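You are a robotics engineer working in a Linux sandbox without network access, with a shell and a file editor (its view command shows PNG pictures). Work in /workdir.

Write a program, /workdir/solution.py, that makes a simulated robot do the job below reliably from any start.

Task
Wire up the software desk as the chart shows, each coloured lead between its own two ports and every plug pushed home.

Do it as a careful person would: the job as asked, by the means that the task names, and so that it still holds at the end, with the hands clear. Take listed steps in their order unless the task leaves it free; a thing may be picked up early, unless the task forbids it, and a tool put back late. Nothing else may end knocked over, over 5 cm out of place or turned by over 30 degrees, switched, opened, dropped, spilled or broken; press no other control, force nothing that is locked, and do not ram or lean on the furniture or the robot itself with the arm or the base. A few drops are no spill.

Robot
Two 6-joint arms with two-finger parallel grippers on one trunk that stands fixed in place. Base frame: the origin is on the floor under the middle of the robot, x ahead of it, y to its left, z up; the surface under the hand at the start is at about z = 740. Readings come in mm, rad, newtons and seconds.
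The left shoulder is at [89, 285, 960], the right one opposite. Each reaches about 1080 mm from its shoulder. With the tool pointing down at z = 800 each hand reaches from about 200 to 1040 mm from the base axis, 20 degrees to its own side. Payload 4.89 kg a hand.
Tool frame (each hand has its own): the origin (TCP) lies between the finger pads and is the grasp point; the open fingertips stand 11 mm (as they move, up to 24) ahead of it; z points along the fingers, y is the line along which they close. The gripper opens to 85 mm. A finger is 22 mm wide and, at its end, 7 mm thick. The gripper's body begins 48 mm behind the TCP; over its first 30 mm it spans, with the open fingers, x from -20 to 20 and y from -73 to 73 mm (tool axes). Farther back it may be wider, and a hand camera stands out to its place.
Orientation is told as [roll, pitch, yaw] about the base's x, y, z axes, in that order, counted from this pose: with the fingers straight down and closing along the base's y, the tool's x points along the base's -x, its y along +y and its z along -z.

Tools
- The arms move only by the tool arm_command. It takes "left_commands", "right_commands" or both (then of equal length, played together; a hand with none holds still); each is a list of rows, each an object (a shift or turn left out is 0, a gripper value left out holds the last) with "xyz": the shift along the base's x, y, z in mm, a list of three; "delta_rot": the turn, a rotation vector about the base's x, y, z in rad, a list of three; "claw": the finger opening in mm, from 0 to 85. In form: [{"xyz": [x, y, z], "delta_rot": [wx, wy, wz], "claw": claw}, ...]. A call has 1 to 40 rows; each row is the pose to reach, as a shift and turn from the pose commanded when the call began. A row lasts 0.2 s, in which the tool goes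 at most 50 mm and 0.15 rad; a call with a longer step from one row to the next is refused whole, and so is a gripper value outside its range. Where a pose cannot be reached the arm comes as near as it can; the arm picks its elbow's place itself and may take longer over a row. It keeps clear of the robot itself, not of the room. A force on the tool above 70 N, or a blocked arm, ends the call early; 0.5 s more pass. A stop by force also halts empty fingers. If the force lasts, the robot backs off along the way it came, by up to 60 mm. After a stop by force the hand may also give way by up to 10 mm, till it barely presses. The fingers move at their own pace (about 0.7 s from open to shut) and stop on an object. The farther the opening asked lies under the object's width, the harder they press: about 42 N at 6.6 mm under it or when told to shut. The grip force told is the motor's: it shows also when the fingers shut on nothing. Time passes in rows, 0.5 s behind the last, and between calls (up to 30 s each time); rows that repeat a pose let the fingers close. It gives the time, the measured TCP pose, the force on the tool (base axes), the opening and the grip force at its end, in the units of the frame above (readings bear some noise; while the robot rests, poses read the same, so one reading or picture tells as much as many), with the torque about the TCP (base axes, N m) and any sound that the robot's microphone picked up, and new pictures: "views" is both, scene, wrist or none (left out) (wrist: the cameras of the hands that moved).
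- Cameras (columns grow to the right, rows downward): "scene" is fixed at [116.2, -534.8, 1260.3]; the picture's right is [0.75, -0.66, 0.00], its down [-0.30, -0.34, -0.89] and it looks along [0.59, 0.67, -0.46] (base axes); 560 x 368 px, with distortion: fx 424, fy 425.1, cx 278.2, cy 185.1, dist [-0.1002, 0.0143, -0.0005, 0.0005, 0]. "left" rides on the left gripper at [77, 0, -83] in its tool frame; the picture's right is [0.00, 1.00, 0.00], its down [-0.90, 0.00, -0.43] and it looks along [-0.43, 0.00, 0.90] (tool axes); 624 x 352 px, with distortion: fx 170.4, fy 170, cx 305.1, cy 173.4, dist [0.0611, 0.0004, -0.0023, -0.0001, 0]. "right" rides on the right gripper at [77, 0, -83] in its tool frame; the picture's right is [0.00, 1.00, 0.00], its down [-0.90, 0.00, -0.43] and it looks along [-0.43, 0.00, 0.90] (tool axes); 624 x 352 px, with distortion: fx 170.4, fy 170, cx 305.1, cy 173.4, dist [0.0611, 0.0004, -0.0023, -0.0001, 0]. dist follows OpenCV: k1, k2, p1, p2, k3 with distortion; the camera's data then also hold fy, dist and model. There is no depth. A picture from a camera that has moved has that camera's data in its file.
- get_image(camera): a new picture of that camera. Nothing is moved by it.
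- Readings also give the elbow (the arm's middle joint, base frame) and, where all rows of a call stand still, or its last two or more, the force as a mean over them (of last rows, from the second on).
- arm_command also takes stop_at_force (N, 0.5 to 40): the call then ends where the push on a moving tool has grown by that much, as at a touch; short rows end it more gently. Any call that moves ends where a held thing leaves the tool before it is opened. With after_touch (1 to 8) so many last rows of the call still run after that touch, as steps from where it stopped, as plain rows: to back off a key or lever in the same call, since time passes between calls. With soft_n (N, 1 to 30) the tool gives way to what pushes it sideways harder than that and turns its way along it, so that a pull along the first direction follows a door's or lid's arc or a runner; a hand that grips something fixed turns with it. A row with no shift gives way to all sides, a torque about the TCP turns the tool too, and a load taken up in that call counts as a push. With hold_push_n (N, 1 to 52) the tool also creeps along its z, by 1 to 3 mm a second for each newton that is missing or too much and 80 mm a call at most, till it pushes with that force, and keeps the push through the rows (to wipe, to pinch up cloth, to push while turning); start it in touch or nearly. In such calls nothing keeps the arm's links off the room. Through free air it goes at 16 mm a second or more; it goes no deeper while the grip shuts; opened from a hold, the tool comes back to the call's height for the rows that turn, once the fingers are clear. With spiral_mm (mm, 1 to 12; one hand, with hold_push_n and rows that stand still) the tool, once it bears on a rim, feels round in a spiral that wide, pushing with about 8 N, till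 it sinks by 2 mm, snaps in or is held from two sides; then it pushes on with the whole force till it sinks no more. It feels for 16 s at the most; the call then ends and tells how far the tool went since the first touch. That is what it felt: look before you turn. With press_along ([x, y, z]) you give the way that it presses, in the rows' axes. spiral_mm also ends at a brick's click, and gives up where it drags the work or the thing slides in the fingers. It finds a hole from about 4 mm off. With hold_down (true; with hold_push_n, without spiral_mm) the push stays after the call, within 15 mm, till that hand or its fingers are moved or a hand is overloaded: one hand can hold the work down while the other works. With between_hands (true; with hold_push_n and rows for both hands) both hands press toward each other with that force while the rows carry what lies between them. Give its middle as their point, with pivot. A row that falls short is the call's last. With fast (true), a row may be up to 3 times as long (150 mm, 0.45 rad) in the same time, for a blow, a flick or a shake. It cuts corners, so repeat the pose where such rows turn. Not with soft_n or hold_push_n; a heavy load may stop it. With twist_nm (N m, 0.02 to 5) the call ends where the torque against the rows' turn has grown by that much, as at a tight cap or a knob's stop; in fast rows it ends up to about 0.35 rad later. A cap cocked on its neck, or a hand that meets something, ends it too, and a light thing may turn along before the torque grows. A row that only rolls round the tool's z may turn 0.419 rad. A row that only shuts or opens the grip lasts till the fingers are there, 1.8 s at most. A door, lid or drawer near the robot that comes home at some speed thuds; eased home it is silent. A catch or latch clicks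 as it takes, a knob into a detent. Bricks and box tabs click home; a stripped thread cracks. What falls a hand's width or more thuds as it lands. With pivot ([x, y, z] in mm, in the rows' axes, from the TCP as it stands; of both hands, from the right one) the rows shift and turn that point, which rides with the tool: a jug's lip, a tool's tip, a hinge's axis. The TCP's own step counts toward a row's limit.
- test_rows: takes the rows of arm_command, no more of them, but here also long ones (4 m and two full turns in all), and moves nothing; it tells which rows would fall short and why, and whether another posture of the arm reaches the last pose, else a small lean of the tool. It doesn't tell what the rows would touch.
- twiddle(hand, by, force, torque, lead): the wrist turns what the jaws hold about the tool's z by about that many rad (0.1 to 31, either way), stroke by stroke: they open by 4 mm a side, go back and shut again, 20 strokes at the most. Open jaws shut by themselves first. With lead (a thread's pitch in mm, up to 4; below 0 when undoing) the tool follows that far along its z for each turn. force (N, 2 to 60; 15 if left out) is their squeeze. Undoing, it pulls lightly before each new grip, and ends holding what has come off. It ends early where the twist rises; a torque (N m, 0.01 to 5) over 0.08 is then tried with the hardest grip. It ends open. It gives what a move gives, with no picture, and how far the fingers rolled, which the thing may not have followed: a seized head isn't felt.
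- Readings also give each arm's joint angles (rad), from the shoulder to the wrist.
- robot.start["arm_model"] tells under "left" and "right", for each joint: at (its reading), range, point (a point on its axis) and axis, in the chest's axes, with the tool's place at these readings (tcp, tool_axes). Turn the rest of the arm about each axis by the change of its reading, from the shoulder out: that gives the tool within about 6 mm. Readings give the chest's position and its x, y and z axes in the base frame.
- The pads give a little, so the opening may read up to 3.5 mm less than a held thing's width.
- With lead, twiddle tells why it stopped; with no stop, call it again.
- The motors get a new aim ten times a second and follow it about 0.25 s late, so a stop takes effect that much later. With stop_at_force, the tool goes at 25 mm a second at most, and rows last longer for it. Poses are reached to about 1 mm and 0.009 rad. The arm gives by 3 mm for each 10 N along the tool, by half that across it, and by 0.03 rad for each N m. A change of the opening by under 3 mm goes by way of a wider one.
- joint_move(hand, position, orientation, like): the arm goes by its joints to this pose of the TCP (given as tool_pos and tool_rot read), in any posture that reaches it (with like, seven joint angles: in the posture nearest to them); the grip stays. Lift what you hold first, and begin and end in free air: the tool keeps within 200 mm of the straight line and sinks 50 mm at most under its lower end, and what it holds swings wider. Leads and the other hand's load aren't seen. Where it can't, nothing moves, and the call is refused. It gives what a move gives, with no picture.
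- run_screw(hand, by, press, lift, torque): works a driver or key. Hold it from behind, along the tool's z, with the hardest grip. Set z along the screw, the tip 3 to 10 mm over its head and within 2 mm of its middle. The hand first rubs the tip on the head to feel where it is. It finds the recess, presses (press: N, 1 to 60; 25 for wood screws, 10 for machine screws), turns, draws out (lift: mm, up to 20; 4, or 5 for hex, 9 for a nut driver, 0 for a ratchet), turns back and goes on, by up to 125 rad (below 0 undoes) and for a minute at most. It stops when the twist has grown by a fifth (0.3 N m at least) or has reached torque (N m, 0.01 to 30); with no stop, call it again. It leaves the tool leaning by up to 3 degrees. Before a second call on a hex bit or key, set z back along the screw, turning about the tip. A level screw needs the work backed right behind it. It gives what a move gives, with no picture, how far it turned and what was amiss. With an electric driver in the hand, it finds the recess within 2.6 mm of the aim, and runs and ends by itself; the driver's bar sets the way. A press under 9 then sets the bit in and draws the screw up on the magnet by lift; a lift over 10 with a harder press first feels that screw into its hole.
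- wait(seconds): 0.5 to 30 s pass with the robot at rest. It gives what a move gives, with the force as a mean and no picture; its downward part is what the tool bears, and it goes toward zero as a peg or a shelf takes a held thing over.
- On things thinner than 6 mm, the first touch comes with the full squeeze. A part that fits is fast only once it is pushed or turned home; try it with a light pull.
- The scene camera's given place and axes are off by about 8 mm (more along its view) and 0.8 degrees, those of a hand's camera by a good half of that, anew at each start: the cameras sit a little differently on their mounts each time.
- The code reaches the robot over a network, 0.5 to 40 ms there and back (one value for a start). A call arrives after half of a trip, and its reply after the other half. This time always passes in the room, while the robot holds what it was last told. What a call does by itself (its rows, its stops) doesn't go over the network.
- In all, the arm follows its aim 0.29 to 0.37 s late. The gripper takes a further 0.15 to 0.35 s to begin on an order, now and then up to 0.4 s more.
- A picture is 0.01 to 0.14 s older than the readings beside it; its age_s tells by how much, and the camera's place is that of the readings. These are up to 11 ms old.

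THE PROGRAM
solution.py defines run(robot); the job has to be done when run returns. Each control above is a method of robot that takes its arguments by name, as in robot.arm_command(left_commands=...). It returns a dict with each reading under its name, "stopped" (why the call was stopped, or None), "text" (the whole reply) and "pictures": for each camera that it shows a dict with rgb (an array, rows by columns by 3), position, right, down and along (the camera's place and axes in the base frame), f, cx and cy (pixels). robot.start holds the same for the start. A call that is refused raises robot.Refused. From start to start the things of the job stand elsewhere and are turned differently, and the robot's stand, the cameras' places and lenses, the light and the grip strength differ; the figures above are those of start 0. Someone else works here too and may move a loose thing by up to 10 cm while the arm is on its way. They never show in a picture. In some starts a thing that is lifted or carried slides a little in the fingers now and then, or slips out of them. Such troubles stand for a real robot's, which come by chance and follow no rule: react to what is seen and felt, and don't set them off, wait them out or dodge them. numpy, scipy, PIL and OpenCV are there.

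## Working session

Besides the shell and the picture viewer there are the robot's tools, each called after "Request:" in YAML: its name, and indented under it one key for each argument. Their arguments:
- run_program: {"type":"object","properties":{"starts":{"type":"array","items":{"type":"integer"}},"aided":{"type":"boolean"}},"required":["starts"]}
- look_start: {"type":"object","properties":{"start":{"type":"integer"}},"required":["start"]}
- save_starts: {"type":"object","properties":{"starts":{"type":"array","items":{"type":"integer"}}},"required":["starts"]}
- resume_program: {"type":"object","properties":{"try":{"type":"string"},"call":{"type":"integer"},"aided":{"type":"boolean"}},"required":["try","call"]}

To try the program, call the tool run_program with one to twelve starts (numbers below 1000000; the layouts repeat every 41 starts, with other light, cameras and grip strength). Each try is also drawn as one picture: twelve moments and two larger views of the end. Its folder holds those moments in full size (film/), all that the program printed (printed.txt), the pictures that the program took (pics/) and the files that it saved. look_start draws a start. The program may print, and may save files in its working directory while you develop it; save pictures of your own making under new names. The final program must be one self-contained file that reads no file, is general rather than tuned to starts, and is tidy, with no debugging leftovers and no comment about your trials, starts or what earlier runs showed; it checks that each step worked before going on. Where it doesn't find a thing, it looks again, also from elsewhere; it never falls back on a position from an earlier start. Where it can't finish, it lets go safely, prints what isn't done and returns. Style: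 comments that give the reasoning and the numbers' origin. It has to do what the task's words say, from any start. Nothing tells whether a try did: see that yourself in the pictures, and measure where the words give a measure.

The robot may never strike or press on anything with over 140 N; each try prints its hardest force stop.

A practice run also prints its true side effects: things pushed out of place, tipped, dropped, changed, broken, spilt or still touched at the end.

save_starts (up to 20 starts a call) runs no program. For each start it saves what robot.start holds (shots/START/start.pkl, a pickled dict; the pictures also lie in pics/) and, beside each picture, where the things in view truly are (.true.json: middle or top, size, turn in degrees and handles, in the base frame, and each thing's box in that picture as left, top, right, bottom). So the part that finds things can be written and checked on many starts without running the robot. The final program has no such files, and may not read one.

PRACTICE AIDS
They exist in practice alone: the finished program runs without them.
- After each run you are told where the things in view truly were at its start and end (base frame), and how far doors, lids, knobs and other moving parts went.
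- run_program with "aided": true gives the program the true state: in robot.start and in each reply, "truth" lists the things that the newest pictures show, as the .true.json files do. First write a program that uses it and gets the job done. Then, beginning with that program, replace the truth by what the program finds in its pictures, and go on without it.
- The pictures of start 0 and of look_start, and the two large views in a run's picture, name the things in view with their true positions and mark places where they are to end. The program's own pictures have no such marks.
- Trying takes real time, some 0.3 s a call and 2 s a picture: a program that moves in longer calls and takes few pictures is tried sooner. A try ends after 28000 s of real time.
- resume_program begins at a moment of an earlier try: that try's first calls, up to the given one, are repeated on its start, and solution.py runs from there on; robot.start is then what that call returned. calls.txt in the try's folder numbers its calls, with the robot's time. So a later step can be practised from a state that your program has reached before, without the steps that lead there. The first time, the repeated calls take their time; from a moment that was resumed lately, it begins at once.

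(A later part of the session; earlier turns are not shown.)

View /workdir/v/a.png

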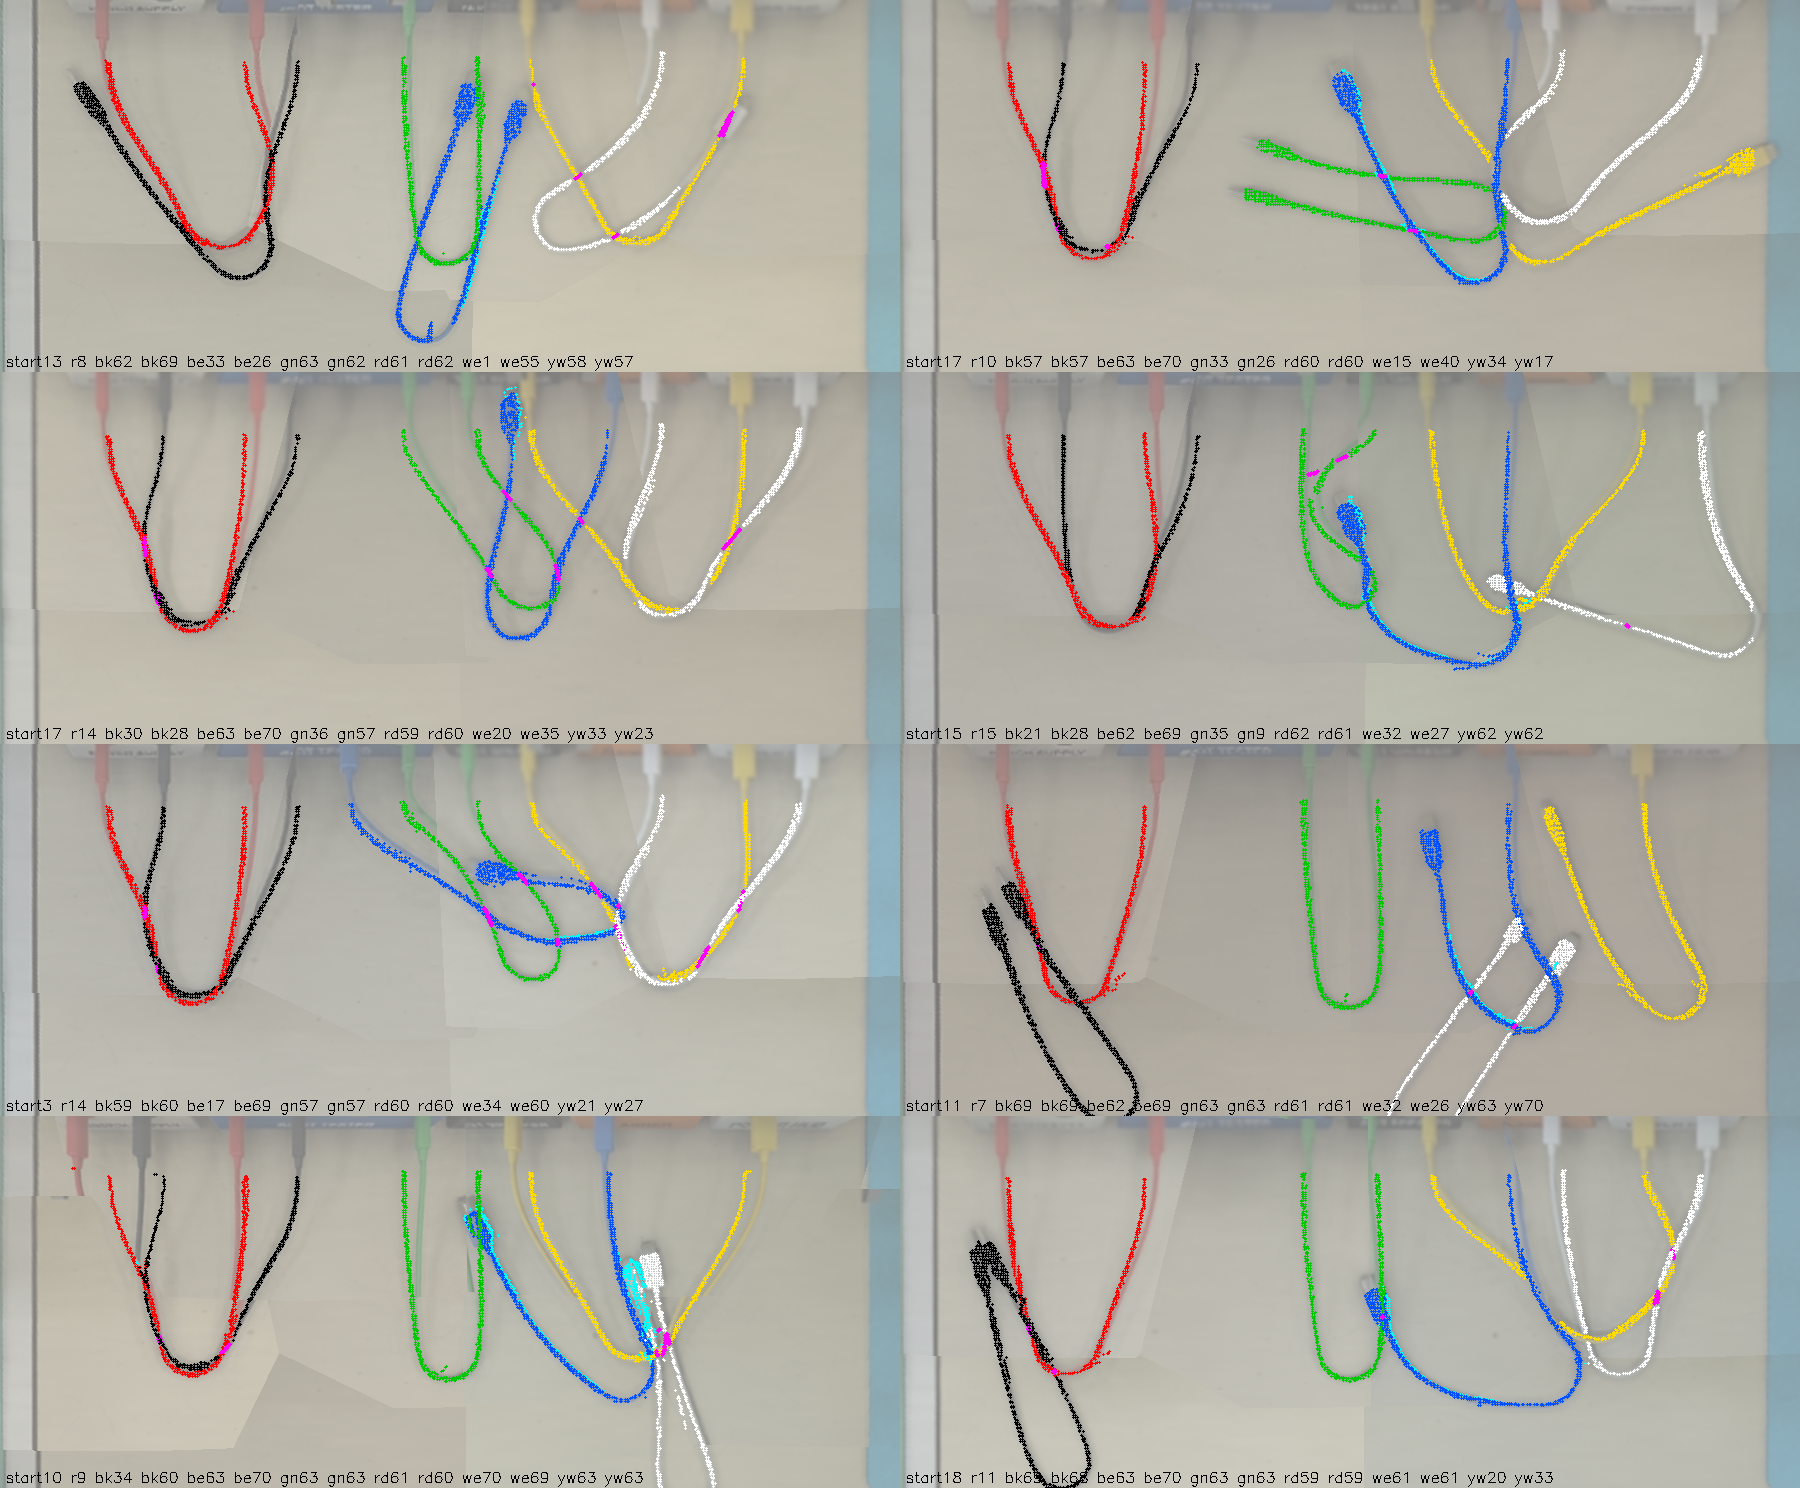

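```bash
cd /workdir && ls && wc -l src/*.py && cat build.sh && cat src/1_facts.py src/2_panel.py
```

```text
__pycache__
build.sh
calls.py
cs.sh
dev.py
e1.py
ed.py
exp.py
film.py
films.py
hv.py
lib.py
mkexp.py
mont.py
old
pics
runs
shots
solution.py
src
start0
t1.py
t10.py
t11.py
t12.py
t13.py
t14.py
t15.py
t16.py
t17.py
t18.py
t19.py
t2.py
t3.py
t4.py
t5.py
t6.py
t7.py
t8.py
t9.py
tr.sh
v
z2.py
z3.py
zoom.py
  101 src/1_facts.py
  190 src/2_panel.py
  349 src/3_leads.py
  401 src/4_plan.py
  117 src/5_robot.py
  420 src/6_job.py
 1578 total
#!/bin/sh
cd /workdir; cat src/[1-6]*.py > solution.py; [ "$1" = final ] || cat dev.py $1 >> solution.py; python -m py_compile solution.py && wc -l solution.py
"""Wire up the software desk: six coloured leads, each between the two ports that the chart gives it.

The hand cameras first find the row of devices and, from its twelve ports, the errors of their own
mounts. Then one plug is dealt with per round: look at the desk from four places, choose a plug that
is free to grasp and won't bury another, carry it to its port and push it in until it snaps. Every
round starts from new pictures, so a lead that was moved, dropped or pulled out is simply found again.

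Lengths are in mm, angles in rad, forces in N. Places on the desk are told as (u, out, height):
to the right of the first port, in front of the devices' faces, and above the desk top.
"""
import re
from functools import lru_cache, partial
from itertools import permutations, product

import cv2
import numpy as np
from scipy import ndimage
from scipy.optimize import least_squares
from scipy.sparse.csgraph import connected_components
from scipy.spatial.distance import cdist
from scipy.spatial.transform import Rotation

# ---------------------------------------------------------------------------------------------------
# The equipment. Sizes and colours are measured in hand-camera pictures; where it stands is found anew.
# ---------------------------------------------------------------------------------------------------
DESK_Z = 740.0  # as the robot's description gives it; a first guess that the calibration refines
DESK_U = (-52.0, 622.0)  # the bare wood; beyond it lie the mats of the neighbouring desks
GROOVE_U = (-68.0, -55.0)  # the dark gap to the desk on the left
DESK_OUT = 320.0  # the desk's near edge
PORT_HEIGHT = 32.0
IVORY, BLUE, SLATE, ORANGE = (205, 203, 190), (45, 90, 160), (52, 54, 56), (215, 100, 35)
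RED, BLACK, WOOD = (200, 50, 45), (35, 35, 35), (200, 185, 145)

# Left edge, right edge, height and colour of supply, tester, speaker, flasher and hub. Their faces are flush.
DEVICES = [(-30, 76, 95, IVORY), (92, 268, 65, BLUE), (284, 376, 105, SLATE),
           (392, 488, 61, ORANGE), (504, 604, 61, IVORY)]

# Name, u, colour of the face, hole (diameter, or width and height) and colour of the disc round it.
PORTS = [("supply +", 0, IVORY, (5,), RED),
         ("supply -", 46, IVORY, (5,), BLACK),
         ("tester +", 114, BLUE, (5,), RED),
         ("tester -", 158, BLUE, (5,), BLACK),
         ("tester SERVICE", 202, BLUE, (13, 9.5), None),
         ("tester AUDIO", 246, BLUE, (4.4,), None),
         ("speaker LINE", 308, SLATE, (4.4,), None),
         ("speaker 5V", 352, SLATE, (6.5,), None),
         ("flasher SERVICE", 417, ORANGE, (13, 9.5), None),
         ("flasher POWER", 463, ORANGE, (9.3, 3.5), None),
         ("hub 1", 530, IVORY, (13, 5.5), None),
         ("hub 2", 578, IVORY, (13, 5.5), None)]
PORT_U = np.array([port[1] for port in PORTS], float)

# The chart behind the devices: for each lead its two ports, left one first, and the plug that each takes.
CHART = {"red": {0: "banana", 2: "banana"},
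         "black": {1: "banana", 3: "banana"},
         "blue": {4: "network", 8: "network"},
         "green": {5: "audio", 6: "audio"},
         "yellow": {7: "barrel", 10: "usb-a"},
         "white": {9: "usb-c", 11: "usb-a"}}
COLOUR_AT = {port: colour for colour, ends in CHART.items() for port in ends}

# Width, height and length of a plug's coloured body, and the length of the metal tip ahead of it.
KINDS = {"banana": (10, 10, 32, 17), "audio": (9, 9, 27, 14), "network": (14, 11, 28, 13),
         "barrel": (10, 10, 28, 10), "usb-a": (16, 8, 28, 9), "usb-c": (12, 6.5, 24, 7)}
SLEEVE = 10.0  # the stiff, tapered sleeve behind every body
CABLE = 4.0  # thickness of the cables
LEAD = 430.0  # length of a lead between the middles of its plugs

# From the robot's description.
SIDES = ("left", "right")
UP = np.array([0.0, 0.0, 1.0])
FINGERS_DOWN = np.diag([-1.0, 1.0, -1.0])  # the tool's axes at roll = pitch = yaw = 0
CAMERA_AT = np.array([77.0, 0.0, -83.0])  # in the tool's axes
FINGERTIP = 24.0  # how far nearly shut fingers reach beyond the TCP
PAD = 11.0  # half a finger's width


def attitude(yaw, tilt):
    """The tool's axes with the fingers closing across the heading yaw and leaning forward by tilt."""
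    return Rotation.from_euler("xyz", [0, -tilt, yaw]).as_matrix() @ FINGERS_DOWN


def heading(yaw):
    return np.array([np.cos(yaw), np.sin(yaw), 0.0])


def ramp(value, zero_at, one_at):
    """A soft threshold: 0 at zero_at and beyond, 1 at one_at and beyond."""
    return np.clip((value - zero_at) / (one_at - zero_at), 0, 1)


def distance_to(points, others):
    """How far each point is from the nearest of the others, seen from above."""
    return cdist(points[:, :2], others[:, :2]).min(1, initial=np.inf)


def tool_pose(reply, side):
    axes = Rotation.from_euler("xyz", reply[side + "_tool_rot"]).as_matrix() @ FINGERS_DOWN
    return np.array(reply[side + "_tool_pos"], float), axes


# ---------------------------------------------------------------------------------------------------
# Finding the devices and calibrating the hand cameras
# ---------------------------------------------------------------------------------------------------
FINGER_ROW = 196  # below this row of a hand camera's picture the gripper itself comes into view
PORT_SCALE = 4  # samples per mm when a port is matched


class View:
    """A hand camera's picture and the place it was taken from."""

    def __init__(self, reply, side):
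        self.side, self.picture = side, reply["pictures"][side]
        self.rgb = np.asarray(self.picture["rgb"])
        # The axes are told rounded, so they are made orthonormal again.
        a, _, b = np.linalg.svd(np.array([self.picture[name] for name in ("right", "down", "along")], float).T)
        self.told_axes = a @ b
        place, axes = tool_pose(reply, side)
        self.told_place = place + axes @ CAMERA_AT
        self.mount(np.zeros(6))

    def mount(self, error):
        """Correct the camera's pose by the shift and turn of its mount, both in its own axes."""
        self.place = self.told_place + self.told_axes @ error[:3]
        self.axes = self.told_axes @ Rotation.from_rotvec(error[3:]).as_matrix()
        return self

    def project(self, points):
        q = (points - self.place) @ self.axes
        depth = np.maximum(q[..., 2], 1.0)
        x, y = np.clip(q[..., 0] / depth, -4, 4), np.clip(q[..., 1] / depth, -4, 4)
        k1, k2, p1, p2, k3 = self.picture["dist"]
        r2 = x * x + y * y
        radial = 1 + r2 * (k1 + r2 * (k2 + r2 * k3))
        column = self.picture["f"] * (x * radial + 2 * p1 * x * y + p2 * (r2 + 2 * x * x)) + self.picture["cx"]
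        row = self.picture["fy"] * (y * radial + p1 * (r2 + 2 * y * y) + 2 * p2 * x * y) + self.picture["cy"]
        return np.stack([column, row], -1)

    def rays(self):
        """The line of sight of every pixel, in the base frame."""
        rows, columns = self.rgb.shape[:2]
        pixels = np.stack(np.meshgrid(np.arange(columns), np.arange(rows)), -1).astype(np.float32)
        p = self.picture
        lens = np.array([[p["f"], 0, p["cx"]], [0, p["fy"], p["cy"]], [0, 0, 1]])
        flat = cv2.undistortPoints(pixels.reshape(-1, 1, 2), lens, np.array(p["dist"], float))
        return np.dstack([flat.reshape(rows, columns, 2), np.ones((rows, columns))]) @ self.axes.T

    def sample(self, points, images, how=cv2.INTER_LINEAR):
        """What each of the images holds at a grid of points; 0 outside the picture."""
        pixels = self.project(points).astype(np.float32)
        return [cv2.remap(image, pixels, None, how) for image in images]

    def shows(self, points, rows=FINGER_ROW):
        column, row = np.moveaxis(self.project(points), -1, 0)
        return (column > 1) & (column < self.rgb.shape[1] - 2) & (row > 1) & (row < rows)


class Panel:
    """The frame of the devices' faces, with its origin on the desk under the first port."""

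    def __init__(self, x, y, desk_z, yaw):
        self.pose = np.array([x, y, desk_z, yaw], float)
        self.origin, self.desk_z, self.yaw = self.pose[:3], desk_z, yaw
        self.inward, self.along = heading(yaw), heading(yaw - np.pi / 2)

    def point(self, u, out, height):
        u, out, height = (np.asarray(a, float)[..., None] for a in np.broadcast_arrays(u, out, height))
        return self.origin + u * self.along - out * self.inward + height * UP

    def local(self, points):
        q = points - self.origin
        return q @ self.along, -q @ self.inward, q[..., 2]

    def port(self, port):
        return self.point(PORT_U[port], 0, PORT_HEIGHT)

    def camera_pose(self, u, out, height, yaw=0.0, tilt=0.0):
        """The tool pose that puts the hand's camera at this place; yaw and tilt in degrees."""
        axes = attitude(self.yaw + np.radians(yaw), np.radians(tilt))
        return self.point(u, out, height) - axes @ CAMERA_AT, axes


def front_picture(u, height):
    """How the row of devices looks from the front."""
    picture = np.zeros(u.shape + (3,), np.float32) + np.float32((110, 100, 80))  # shade in the gaps
    for left, right, _, colour in DEVICES:
        picture[(u > left) & (u < right)] = colour
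    for _, at, _, hole, disc in PORTS:
        if disc:
            picture[np.hypot(u - at, height - PORT_HEIGHT) < 9] = disc
        picture[(abs(u - at) < hole[0] / 2) & (abs(height - PORT_HEIGHT) < hole[-1] / 2)] = BLACK
    picture[height < 0] = WOOD
    return cv2.GaussianBlur(picture, (0, 0), 1.0)


def find_panel(view):
    """Try upright planes at many distances and turns, and slide the front picture along each.

    Returns the best panel, good to about 10 mm, and its correlation.
    """
    def search(distances, yaws, step):
        u, height = np.meshgrid(np.arange(-30, 606, step), np.arange(54, -19, -step))
        model = front_picture(u, height)
        wide_u, wide_height = np.meshgrid(np.arange(-540, 540, step), height[:, 0])
        image = cv2.GaussianBlur(view.rgb.astype(np.float32), (0, 0), step / 4)
        best = (-1.0, distances[0], yaws[0], 0.0)
        for x, yaw in product(distances, yaws):
            points = Panel(x, 0, DESK_Z, yaw).point(wide_u, 0, wide_height)
            (strip,), shown = view.sample(points, [image]), view.shows(points, len(image))
            if shown.mean() > 0.2:
                strip[~shown] = strip[shown].mean(0)
                score = cv2.matchTemplate(strip, model, cv2.TM_CCOEFF_NORMED)[0]
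                best = max(best, (score.max(), x, yaw, wide_u[0, score.argmax()] - u[0, 0]))
        return best

    _, x, yaw, _ = search(np.arange(650, 1050, 12), np.radians(np.arange(-24, 25, 3)), 6.0)
    score, x, yaw, shift = search(x + np.arange(-12, 13, 3), yaw + np.radians(np.arange(-3, 4)), 3.0)
    return Panel(*Panel(x, 0, DESK_Z, yaw).point(shift, 0, 0), yaw), score


def port_picture(port):
    """How an empty port looks from the front: a dark hole in a thin metal rim."""
    _, _, face, hole, disc = PORTS[port]
    half = (11, 11) if disc else (hole[0] / 2 + 4, hole[-1] / 2 + 4)
    u, height = np.meshgrid(*[np.arange(-int(a * PORT_SCALE), int(a * PORT_SCALE) + 1) / PORT_SCALE for a in half])
    if len(hole) == 1:
        outside = np.hypot(u, height) - hole[0] / 2
    else:
        outside = np.maximum(abs(u) - hole[0] / 2, abs(height) - hole[1] / 2)
    picture = np.zeros(u.shape + (3,), np.float32) + np.float32(face)
    if disc:
        picture[np.hypot(u, height) < 9] = disc
    picture[outside < 0.9] = (140, 138, 130)
    picture[outside < 0] = (45, 42, 36)
    return cv2.GaussianBlur(picture, (0, 0), 0.4 * PORT_SCALE)


def find_port(view, panel, port, reach):
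    """The pixel of a port's middle, looked for within reach of where it is expected, or None."""
    ray = panel.port(port) - view.place
    too_oblique = abs(ray @ panel.along) > 1.2 * (ray @ panel.inward)
    if too_oblique or not view.shows(panel.point(PORT_U[port] + np.array([-12, 12]), 0, PORT_HEIGHT + 8)).all():
        return None
    model = port_picture(port)
    half_height, half_u = (n // 2 + reach * PORT_SCALE for n in model.shape[:2])
    u, height = np.meshgrid(*[np.arange(-n, n + 1) / PORT_SCALE for n in (half_u, half_height)])
    patch, = view.sample(panel.point(PORT_U[port] + u, 0, PORT_HEIGHT + height), [view.rgb], cv2.INTER_CUBIC)
    score = cv2.matchTemplate(patch.astype(np.float32), model, cv2.TM_CCOEFF_NORMED)
    i, j = np.unravel_index(score.argmax(), score.shape)
    if score[i, j] < 0.6 or min(i, j) == 0 or max(i, j) == len(score) - 1:
        return None

    def summit(a, b, c):  # of the parabola through three neighbouring scores
        return 0.5 * (a - c) / min(a - 2 * b + c, -1e-9)

    du = (j + summit(*score[i, j - 1:j + 2])) / PORT_SCALE - reach
    dh = (i + summit(*score[i - 1:i + 2, j])) / PORT_SCALE - reach
    return view.project(panel.point(PORT_U[port] + du, 0, PORT_HEIGHT + dh))


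def calibrate(views, panel, mounts, reaches):
    """Fit the panel's pose and both cameras' mounts to the ports in the views, once for each reach.

    Returns them, the number of sightings of the camera with the fewest, and the median miss in pixels.
    """
    # The stated errors of a hand camera (about 4 mm, 0.008 rad) and the stated height of the desk act as
    # priors, weighed against the 0.15 px to which a port is located.
    spread = np.tile([4, 4, 4, 0.008, 0.008, 0.008], len(SIDES))
    for reach in reaches:
        sightings = []
        for view in views:
            found = {port: find_port(view.mount(mounts[view.side]), panel, port, reach) for port in COLOUR_AT}
            found = {port: pixel for port, pixel in found.items() if pixel is not None}
            if found:
                sightings.append((view, PORT_U[list(found)], np.array(list(found.values()))))
        if not sightings:
            return panel, mounts, 0, np.inf

        def misses(x):
            trial, errors = Panel(*x[:4]), dict(zip(SIDES, x[4:].reshape(-1, 6)))
            pixels = [(view.mount(errors[view.side]).project(trial.point(u, 0, PORT_HEIGHT)) - seen).ravel()
                      for view, u, seen in sightings]
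            return np.concatenate(pixels + [0.15 * x[4:] / spread, [0.15 * (x[2] - DESK_Z) / 0.3]])

        fit = least_squares(misses, np.concatenate([panel.pose] + [mounts[side] for side in SIDES]),
                            loss="soft_l1", f_scale=0.2, x_scale="jac")
        panel, mounts = Panel(*fit.x[:4]), dict(zip(SIDES, fit.x[4:].reshape(-1, 6)))
    counts = [sum(len(u) for view, u, _ in sightings if view.side == side) for side in SIDES]
    return panel, mounts, min(counts), np.median(np.hypot(*fit.fun[:2 * sum(counts)].reshape(-1, 2).T))
```

```bash
cd /workdir && cat src/3_leads.py
```

```text
# ---------------------------------------------------------------------------------------------------
# Seeing plugs and cables
# ---------------------------------------------------------------------------------------------------
SURE_FIT, LEAST_FIT = 0.8, 0.55  # a plug in full view fits its outline to 0.9; bare cable to under 0.5


class DeskView(View):
    """A view of the desk, with a map (0 to 1) of each lead's colour and of where the view can be used."""

    def __init__(self, reply, side, panel, mount):
        super().__init__(reply, side)
        self.sight = rays = self.mount(mount).rays()
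        down = np.minimum(rays[..., 2], -1e-3)
        u, out, _ = panel.local(self.place + rays * ((panel.desk_z - self.place[2]) / down)[..., None])
        # The devices and the gripper share colours with the leads, and very slanted rays show little.
        usable = (out > 1) & (abs(rays @ panel.along) < -1.2 * down)
        usable[FINGER_ROW:] = False
        self.usable = usable.astype(np.float32)
        self.wood = usable & (u > DESK_U[0]) & (u < DESK_U[1]) & (out < DESK_OUT)

        # Dividing by the wood's own colour takes out the light and the camera's cast.
        image = cv2.GaussianBlur(self.rgb.astype(np.float32), (0, 0), 0.6)
        image /= np.median(image[self.wood if self.wood.any() else usable], axis=0)
        r, g, b = np.moveaxis(image, -1, 0)
        # The local brightness, so that the arm's soft shadow counts neither as black nor against white.
        shade = cv2.medianBlur(np.uint8(np.clip(image.max(-1) * 128, 0, 255)), 41)
        shade = np.clip(shade / np.float32(128), 0.6, 1.3)
        # Each ramp runs from just above what wood gives to what the middle of a cable gives.
        maps = {"red": ramp((r - np.maximum(g, b)) / (r + 0.1), 0.08, 0.5),
                "green": ramp((g - np.maximum(r, b)) / (g + 0.1), 0.04, 0.34),
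                "blue": ramp((b - r) / (b + 0.1), 0.2, 0.6),
                "yellow": np.minimum(ramp((np.minimum(r, g) - b) / (g + 0.1), 0.08, 0.5),
                                     ramp(r / (g + 0.01), 0.5, 0.9))}
        # Against wood any grey is bluish (0.25 on the blue map), so only strong colours rule out black or
        # white. That also tells the grey gloss on a black plug from a shadow, which keeps the wood's hue.
        coloured = np.max(list(maps.values()), axis=0)
        lightness = np.max([r, g, 0.7 * b], axis=0) / shade - 0.13 * ramp((b - r) / (b + 0.01), 0.1, 0.25)
        maps["black"] = ramp(lightness, 0.64, 0.38) * ramp(coloured, 0.65, 0.3)
        # White is brighter and bluer than wood; so is the blurred rim of a blue lead.
        rim = np.ones((3, 3), np.uint8)
        maps["white"] = (np.minimum(ramp(b / shade, 1.0, 1.3), ramp(b - r, 0, 0.16))
                         * ramp(cv2.dilate(maps["blue"], rim), 0.8, 0.25))
        self.maps = {colour: m.astype(np.float32) for colour, m in maps.items()}
        # Where another lead shows, this one may lie hidden under it: such pixels carry no weight.
        self.weights = {}
        for colour, own in self.maps.items():
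            others = cv2.dilate(np.max([m for name, m in self.maps.items() if name != colour], axis=0), rim)
            self.weights[colour] = self.usable * np.maximum(own, ramp(others, 0.8, 0.1))
        self.weights["black"][(u > GROOVE_U[0]) & (u < GROOVE_U[1])] = 0

    def blank(self, plug):
        """Take a seated plug out of its colour's map, so that it isn't mistaken for the lead's other end."""
        outline = cv2.convexHull(np.int32(self.project(plug.edges(behind=SLEEVE / 2, margin=1.5)).round()))
        for images in (self.maps, self.weights):
            cv2.fillConvexPoly(images[plug.colour], outline, 0)

    def pixel_size(self, points):
        return np.linalg.norm(points - self.place, axis=-1) / self.picture["f"]


def sample_all(views, points, colour):
    """The colour's map and its weight at a grid of points, each stacked over the views."""
    return np.array([view.sample(points, [view.maps[colour], view.weights[colour]]) for view in views]).swapaxes(0, 1)


class Plug:
    """A plug, told by the middle of its body, the heading of its tip and how far that dips. It may lie on its edge."""

    def __init__(self, colour, kind, middle, yaw, on_edge=False, dip=0.0):
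        self.colour, self.kind, self.on_edge, self.dip, self.fit = colour, kind, on_edge, dip, 0.0
        self.middle, self.yaw = np.array(middle, float), (yaw + np.pi) % (2 * np.pi) - np.pi
        self.ahead, self.left = heading(yaw), heading(yaw + np.pi / 2)
        self.axes = np.array([np.cos(dip) * self.ahead - np.sin(dip) * UP, self.left,
                              np.sin(dip) * self.ahead + np.cos(dip) * UP]).T
        self.width, self.height, self.length, self.tip = KINDS[kind]
        if on_edge:
            self.width, self.height = self.height, self.width

    def moved(self, shift, turn=0.0, dip=0.0):
        return Plug(self.colour, self.kind, self.middle + shift, self.yaw + turn, self.on_edge, self.dip + dip)

    def point(self, along, across=0.0, up=0.0):
        return self.middle + np.stack(np.broadcast_arrays(along, across, up), -1) @ self.axes.T

    def local(self, points):
        return tuple(np.moveaxis((points - self.middle) @ self.axes, -1, 0))

    def lowest(self):
        """The height of what it rests on: an end of the body, or the tip of 3.6 mm."""
        slope, half = np.sin(self.dip), self.length / 2
        return self.middle[2] - max(half * abs(slope) + self.height / 2, (half + self.tip) * slope + 3.6 / 2)

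    def edges(self, behind=0.0, margin=0.0):
        """Points along the four long edges of the body, carried on for behind and grown by margin."""
        sides = np.array([-0.5, 0.5])
        return self.point(*np.ix_(np.linspace(self.length / 2 + margin, -self.length / 2 - behind - margin, 8),
                                  sides * (self.width + 2 * margin), sides * self.height)).reshape(-1, 3)


def seated_plug(panel, port):
    """The plug as it stands when it is home: the front of its body against the face."""
    kind = CHART[COLOUR_AT[port]][port]
    return Plug(COLOUR_AT[port], kind, panel.point(PORT_U[port], KINDS[kind][2] / 2, PORT_HEIGHT), panel.yaw)


class Silhouettes:
    """What the three sharpest views show of one colour round a point, to fit a plug's outline to."""

    def __init__(self, views, colour, around):
        x, y = np.meshgrid(*[np.arange(-42, 42.1, 1.25)] * 2)
        points = around + np.dstack([x, y, 0 * x])
        views = [view for view in views if view.sample(points, [view.usable])[0].mean() > 0.25] or views
        columns = []
        for view in sorted(views, key=lambda view: view.pixel_size(around))[:3]:
            seen, weight = view.sample(points, [view.maps[colour], view.weights[colour]])
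            slope = (points - view.place) / (around[2] - view.place[2])
            blur = np.full(x.shape, max(1.0, 1.3 * view.pixel_size(around)))
            columns.append(np.dstack([points, slope, seen, weight, blur]).reshape(-1, 9))
        self.samples = np.concatenate(columns)  # a row for each line of sight
        self.dip_spread = 0.3 if len(columns) > 1 else 0.01  # one view cannot tell a dip

    @staticmethod
    def outside(samples, plug):
        """How far each line of sight passes outside body, sleeve and cable, and how far behind the body."""
        start, slope = (samples[:, :3] - plug.middle) @ plug.axes, samples[:, 3:6] @ plug.axes
        slope /= slope[:, 2:]
        x, y, _ = (start - start[:, 2:] * slope).T
        # The body is cut at three heights, a little inside its blurred edges.
        body = np.min([np.maximum(abs(x + dz * slope[:, 0]) - plug.length / 2,
                                  abs(y + dz * slope[:, 1]) - plug.width / 2 + 0.5)
                       for dz in (1 - plug.height / 2, 0, plug.height / 2 - 1)], axis=0)
        behind = -x - plug.length / 2
        radius = np.interp(behind, [0, SLEEVE, SLEEVE + 1], [3.0, 2.5, CABLE / 2]) * np.hypot(1, slope[:, 1])
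        return np.minimum(body, np.maximum(abs(y) - radius, -behind)), behind

    def near(self, plug, beside=None):
        """The samples on the plug and in a margin round it, as far back as its cable is surely straight.

        The margin is widest ahead, where a lead must end: that tells a plug from two cables side by side.
        What the plug beside explains carries no weight.
        """
        outside, behind = self.outside(self.samples, plug)
        samples = self.samples[(outside < np.where(behind < -plug.length, 14, 6)) & (behind < SLEEVE + 8)]
        if beside:
            samples[:, 7] *= 1 - self.drawn(samples, beside)
        return samples

    def drawn(self, samples, plug):
        return ramp(self.outside(samples, plug)[0] / samples[:, 8], 1, -1)

    def score(self, plug, beside=None):
        """Nearly 1 for a perfect match; what is hidden or out of view is no evidence and costs a little."""
        samples = self.near(plug, beside)
        drawn, seen, weight = self.drawn(samples, plug), samples[:, 6], samples[:, 7]
        area, shown = np.sum(drawn ** 2) + 1, np.sum(weight * drawn ** 2)
        doubt = 0.03 * area
        return 1 - (np.sum(weight * (drawn - seen) ** 2) + doubt) / (shown + doubt) - 0.15 * (1 - shown / area)

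    def fit(self, start, beside=None):
        """The best plug near the plug start, whose height and dip are held lightly."""
        plug = start
        for _ in range(2):
            samples = self.near(plug, beside)

            def misses(change):
                trial = plug.moved(change[:3], *change[3:])
                priors = 0.7 * (trial.lowest() - start.lowest()), (trial.dip - start.dip) / self.dip_spread
                return np.append(samples[:, 7] * (self.drawn(samples, trial) - samples[:, 6]), priors)

            fit = least_squares(misses, np.zeros(5), x_scale=[1, 1, 1, 0.1, 0.1], max_nfev=15, xtol=1e-3, ftol=1e-3)
            plug = plug.moved(fit.x[:3], *fit.x[3:])
        plug.fit = self.score(plug, beside)
        return plug

    def fit_pair(self, one, other):
        """Two plugs close together make one blob: set them side by side on it and fit each beside the other."""
        starts = [[plug.moved(way * (plug.width / 2 + 1) * heading(yaw + np.pi / 2), yaw - plug.yaw)
                   for plug, way in ((one, side), (other, -side))]
                  for yaw, side in product(np.radians(np.arange(0, 360, 15)), (1, -1)[:1 + (one.kind != other.kind)])]
        pairs = []
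        for a, b in sorted(starts, key=lambda pair: -self.score(*pair) - self.score(*pair[::-1]))[:4]:
            for _ in range(2):
                a = self.fit(a, b)
                b = self.fit(b, a)
            pairs.append([a, b])
        return max(pairs, key=lambda pair: min(plug.fit for plug in pair))


def refit(views, plug):
    """The plug as these views show it, starting from where it is believed to be."""
    return Silhouettes(views, plug.colour, plug.middle).fit(plug)


def resting(panel, plug):
    """The plug without the noise in its lift off the desk (2 mm) and in its dip (4 degrees)."""
    rested = plug.moved(0, 0, -plug.dip * ramp(abs(plug.dip), 0.1, 0.06))
    lift = rested.lowest() - panel.desk_z
    rested = rested.moved(-lift * UP * (lift < 2))
    rested.fit = plug.fit
    return rested


def plug_candidates(views, panel, colour, kinds):
    """Fit the kinds wherever the colour lies thicker on the desk than a cable, but is no mat."""
    u, out = np.meshgrid(np.arange(DESK_U[0] - 60, DESK_U[1] + 60, 1.5), np.arange(4, DESK_OUT, 1.5))
    points = panel.point(u, out, 5)
    foreign = ramp(np.maximum(DESK_U[0] - u, u - DESK_U[1]), 5, 20)  # on a neighbouring desk: less likely ours
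    seen, weight = sample_all(views, points, colour)
    mean = (seen * weight).sum(0) / (weight.sum(0) + 0.1)
    # Blurred by 6 mm, a cable leaves 0.27 and the slimmest plug 0.5.
    thick = cv2.GaussianBlur(mean, (0, 0), 4.0) * (cv2.blur(mean, (33, 33)) < 0.45)
    peaks = np.argwhere((thick == ndimage.maximum_filter(thick, 13)) & (thick > 0.31))
    candidates = []
    for peak in sorted(map(tuple, peaks), key=lambda peak: foreign[peak] - thick[peak])[:7]:
        silhouettes, lying, fits = Silhouettes(views, colour, points[peak]), {}, []
        for kind in sorted(set(kinds)):
            width, height = KINDS[kind][:2]
            flat = Plug(colour, kind, panel.point(u[peak], out[peak], height / 2), 0.0)
            lying[kind] = max((flat.moved(0, yaw) for yaw in np.radians(np.arange(0, 360, 15))), key=silhouettes.score)
            fits.append(max((silhouettes.fit(lying[kind].moved(0, turn)) for turn in (0, np.pi)), key=lambda p: p.fit))
            if width != height and fits[-1].fit < 0.9:
                middle = np.append(fits[-1].middle[:2], panel.desk_z + width / 2)
                fits.append(silhouettes.fit(Plug(colour, kind, middle, fits[-1].yaw, on_edge=True)))
                fits[-1].fit -= 0.04  # plugs seldom come to lie so
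        best = max(plug.fit for plug in fits)
        fits = [plug for plug in fits if plug.fit > best - 0.06]  # the rest is clearly the wrong kind
        if len(kinds) == 2 and best < LEAST_FIT + 0.1 and thick[peak] > 0.55 and not foreign[peak]:
            fits += silhouettes.fit_pair(lying[kinds[0]], lying[kinds[1]])
        for plug in fits:
            plug.fit -= 0.2 * foreign[peak]
        candidates += fits
    return candidates


def one_lead(a, b):
    """Whether two plugs can be the ends of one lead: not in the same place, nor farther apart than it is long."""
    along, across, up = a.local(b.middle)
    same = abs(along) < a.length / 2 and abs(across) < (a.width + b.width) / 2 - 2.5 and abs(up) < 15
    return not same and np.hypot(along, across) < LEAD


def crossed(left, right):
    """Whether the left plug's cable comes from the right of the other's, seen along the way the plugs point."""
    return (left.point(-40) - right.point(-40)) @ (left.left + right.left) < 0


def find_loose_plugs(views, panel, colour, ports):
    """The likeliest plugs for these open ports of one lead, as {port: plug}. One with no trace is left out."""
    kinds = [CHART[colour][port] for port in ports]
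    candidates = [plug for plug in plug_candidates(views, panel, colour, kinds)
                  if plug.fit > 0.1 and panel.local(plug.middle)[1] < DESK_OUT]
    best, best_fit = {}, 0.0
    for choice in permutations(candidates + [None] * len(ports), len(ports)):
        found = {port: plug for port, plug in zip(ports, choice) if plug}
        plugs = list(found.values())
        ends = plugs + [seated_plug(panel, port) for port in CHART[colour] if port not in ports]
        if any(plug.kind != CHART[colour][port] for port, plug in found.items()) or (len(ends) == 2 and not one_lead(*ends)):
            continue
        # Of two like plugs the left one goes to the left port, so that the lead isn't crossed.
        if len(plugs) == 2 and kinds[0] == kinds[1] and crossed(*plugs):
            continue
        fit = sum(plug.fit ** 4 for plug in plugs)  # so that one sure plug outweighs two doubtful ones
        if fit > best_fit:
            best, best_fit = found, fit
    return {port: resting(panel, plug) for port, plug in best.items()}


def long_pieces(points):
    """The points that hang together over more than a plug's length, which glints and dark edges don't."""
    if not len(points):
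        return points
    piece = connected_components(cdist(points[:, :2], points[:, :2]) < 9)[1]  # 9 mm bridge a crossing
    extent = np.array([np.linalg.norm(np.ptp(points[piece == k, :2], axis=0)) for k in range(piece.max() + 1)])
    return points[(extent[piece] > 50) | (np.bincount(piece)[piece] > 40)]


def find_cables(views, panel):
    """For each colour the points of its lead, one for each 2 x 2 mm of desk that it lies on or arches over.

    A pixel of a lead is put at the height along its line of sight at which the other views agree best.
    Each part of the desk is taken from the nearest view.
    """
    heights = np.arange(CABLE / 2, PORT_HEIGHT + 6, 2.0)
    cables = {}
    for colour in CHART:
        cells = {}
        for view in views:
            rays = view.sight[(view.maps[colour] > 0.45) & view.wood]
            if not len(rays):
                continue
            points = view.place + rays[:, None] * ((panel.desk_z + heights - view.place[2]) / rays[:, 2:])[..., None]
            seen, weight = sample_all([other for other in views if other is not view] or views, points, colour)
            agreed = ((seen * weight).sum(0) + 0.1) / (weight.sum(0) + 0.3) - 0.004 * heights  # in doubt, low
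            points = points[np.arange(len(points)), agreed.argmax(1)][agreed.max(1) > 0.25]
            nearest = np.min([np.where(other.shows(points), other.pixel_size(points), np.inf) for other in views], 0)
            for point in points[view.pixel_size(points) < 1.03 * nearest]:
                cells[tuple(point[:2] // 2)] = point
        points = np.reshape(list(cells.values()), (-1, 3))
        cables[colour] = long_pieces(points) if colour in ("black", "white") else points
    return cables


def follow_cable(plug, points, length=LEAD, step=6.0):
    """Places along the plug's cable and the heading toward the plug at each, from the end of the sleeve on."""
    place, yaw, unseen = plug.point(-plug.length / 2 - SLEEVE), plug.yaw, 0
    trail = [(place, yaw)]
    for _ in range(int(length / step)):
        q = points - place
        back, aside = -q @ heading(yaw), q @ heading(yaw + np.pi / 2)
        ahead = (back > step / 2) & (back < 2.5 * step) & (abs(aside) < 3 + 0.5 * back) & (abs(q[:, 2]) < 10 + 2 * unseen)
        unseen = 0 if ahead.sum() > 2 else unseen + 1
        if unseen > 5:  # it may be hidden or blurred over a plug's length
            break
        if not unseen:
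            yaw -= np.arctan2(aside[ahead].mean(), back[ahead].mean())
            place = place + 0.5 * np.median(q[ahead, 2]) * UP
        place = place - step * heading(yaw)
        if not unseen:
            trail.append((place, yaw))
    return trail


def mend_cables(cables, plugs):
    """Follow the leads from their plugs, to fill their gaps and to tell them from shadows and glints."""
    mended = {}
    for colour, points in cables.items():
        ends = [plug for plug in plugs if plug.colour == colour]
        trails = [[place for place, _ in follow_cable(end, points)] for end in ends]
        course = np.concatenate([np.zeros((0, 3))] + [np.linspace(a, b, int(np.linalg.norm(b - a)))
                                                      for trail in trails for a, b in zip(trail, trail[1:])])
        if colour in ("black", "white"):  # off its course, what runs along another lead is that one's shadow or gloss
            others = np.concatenate([theirs for name, theirs in cables.items() if name != colour])
            own = np.concatenate([course] + [end.edges() for end in ends])
            points = points[(distance_to(points, own) < 7) | (distance_to(points, others) > 9)]
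        gaps = course[distance_to(course, points) > 4]
        mended[colour] = np.concatenate([points, gaps[np.unique(gaps // 1.5, axis=0, return_index=True)[1]]])
    return mended


def hidden_plug(port, other_end, cables):
    """A stand-in for a plug that can't be seen: where its cable, followed from the other end, goes out of sight."""
    colour = COLOUR_AT[port]
    trail = follow_cable(other_end, cables[colour])
    if len(trail) < 15:
        return None
    place, yaw = trail[-1]
    return Plug(colour, CHART[colour][port], place - 25 * heading(yaw), yaw + np.pi)
```

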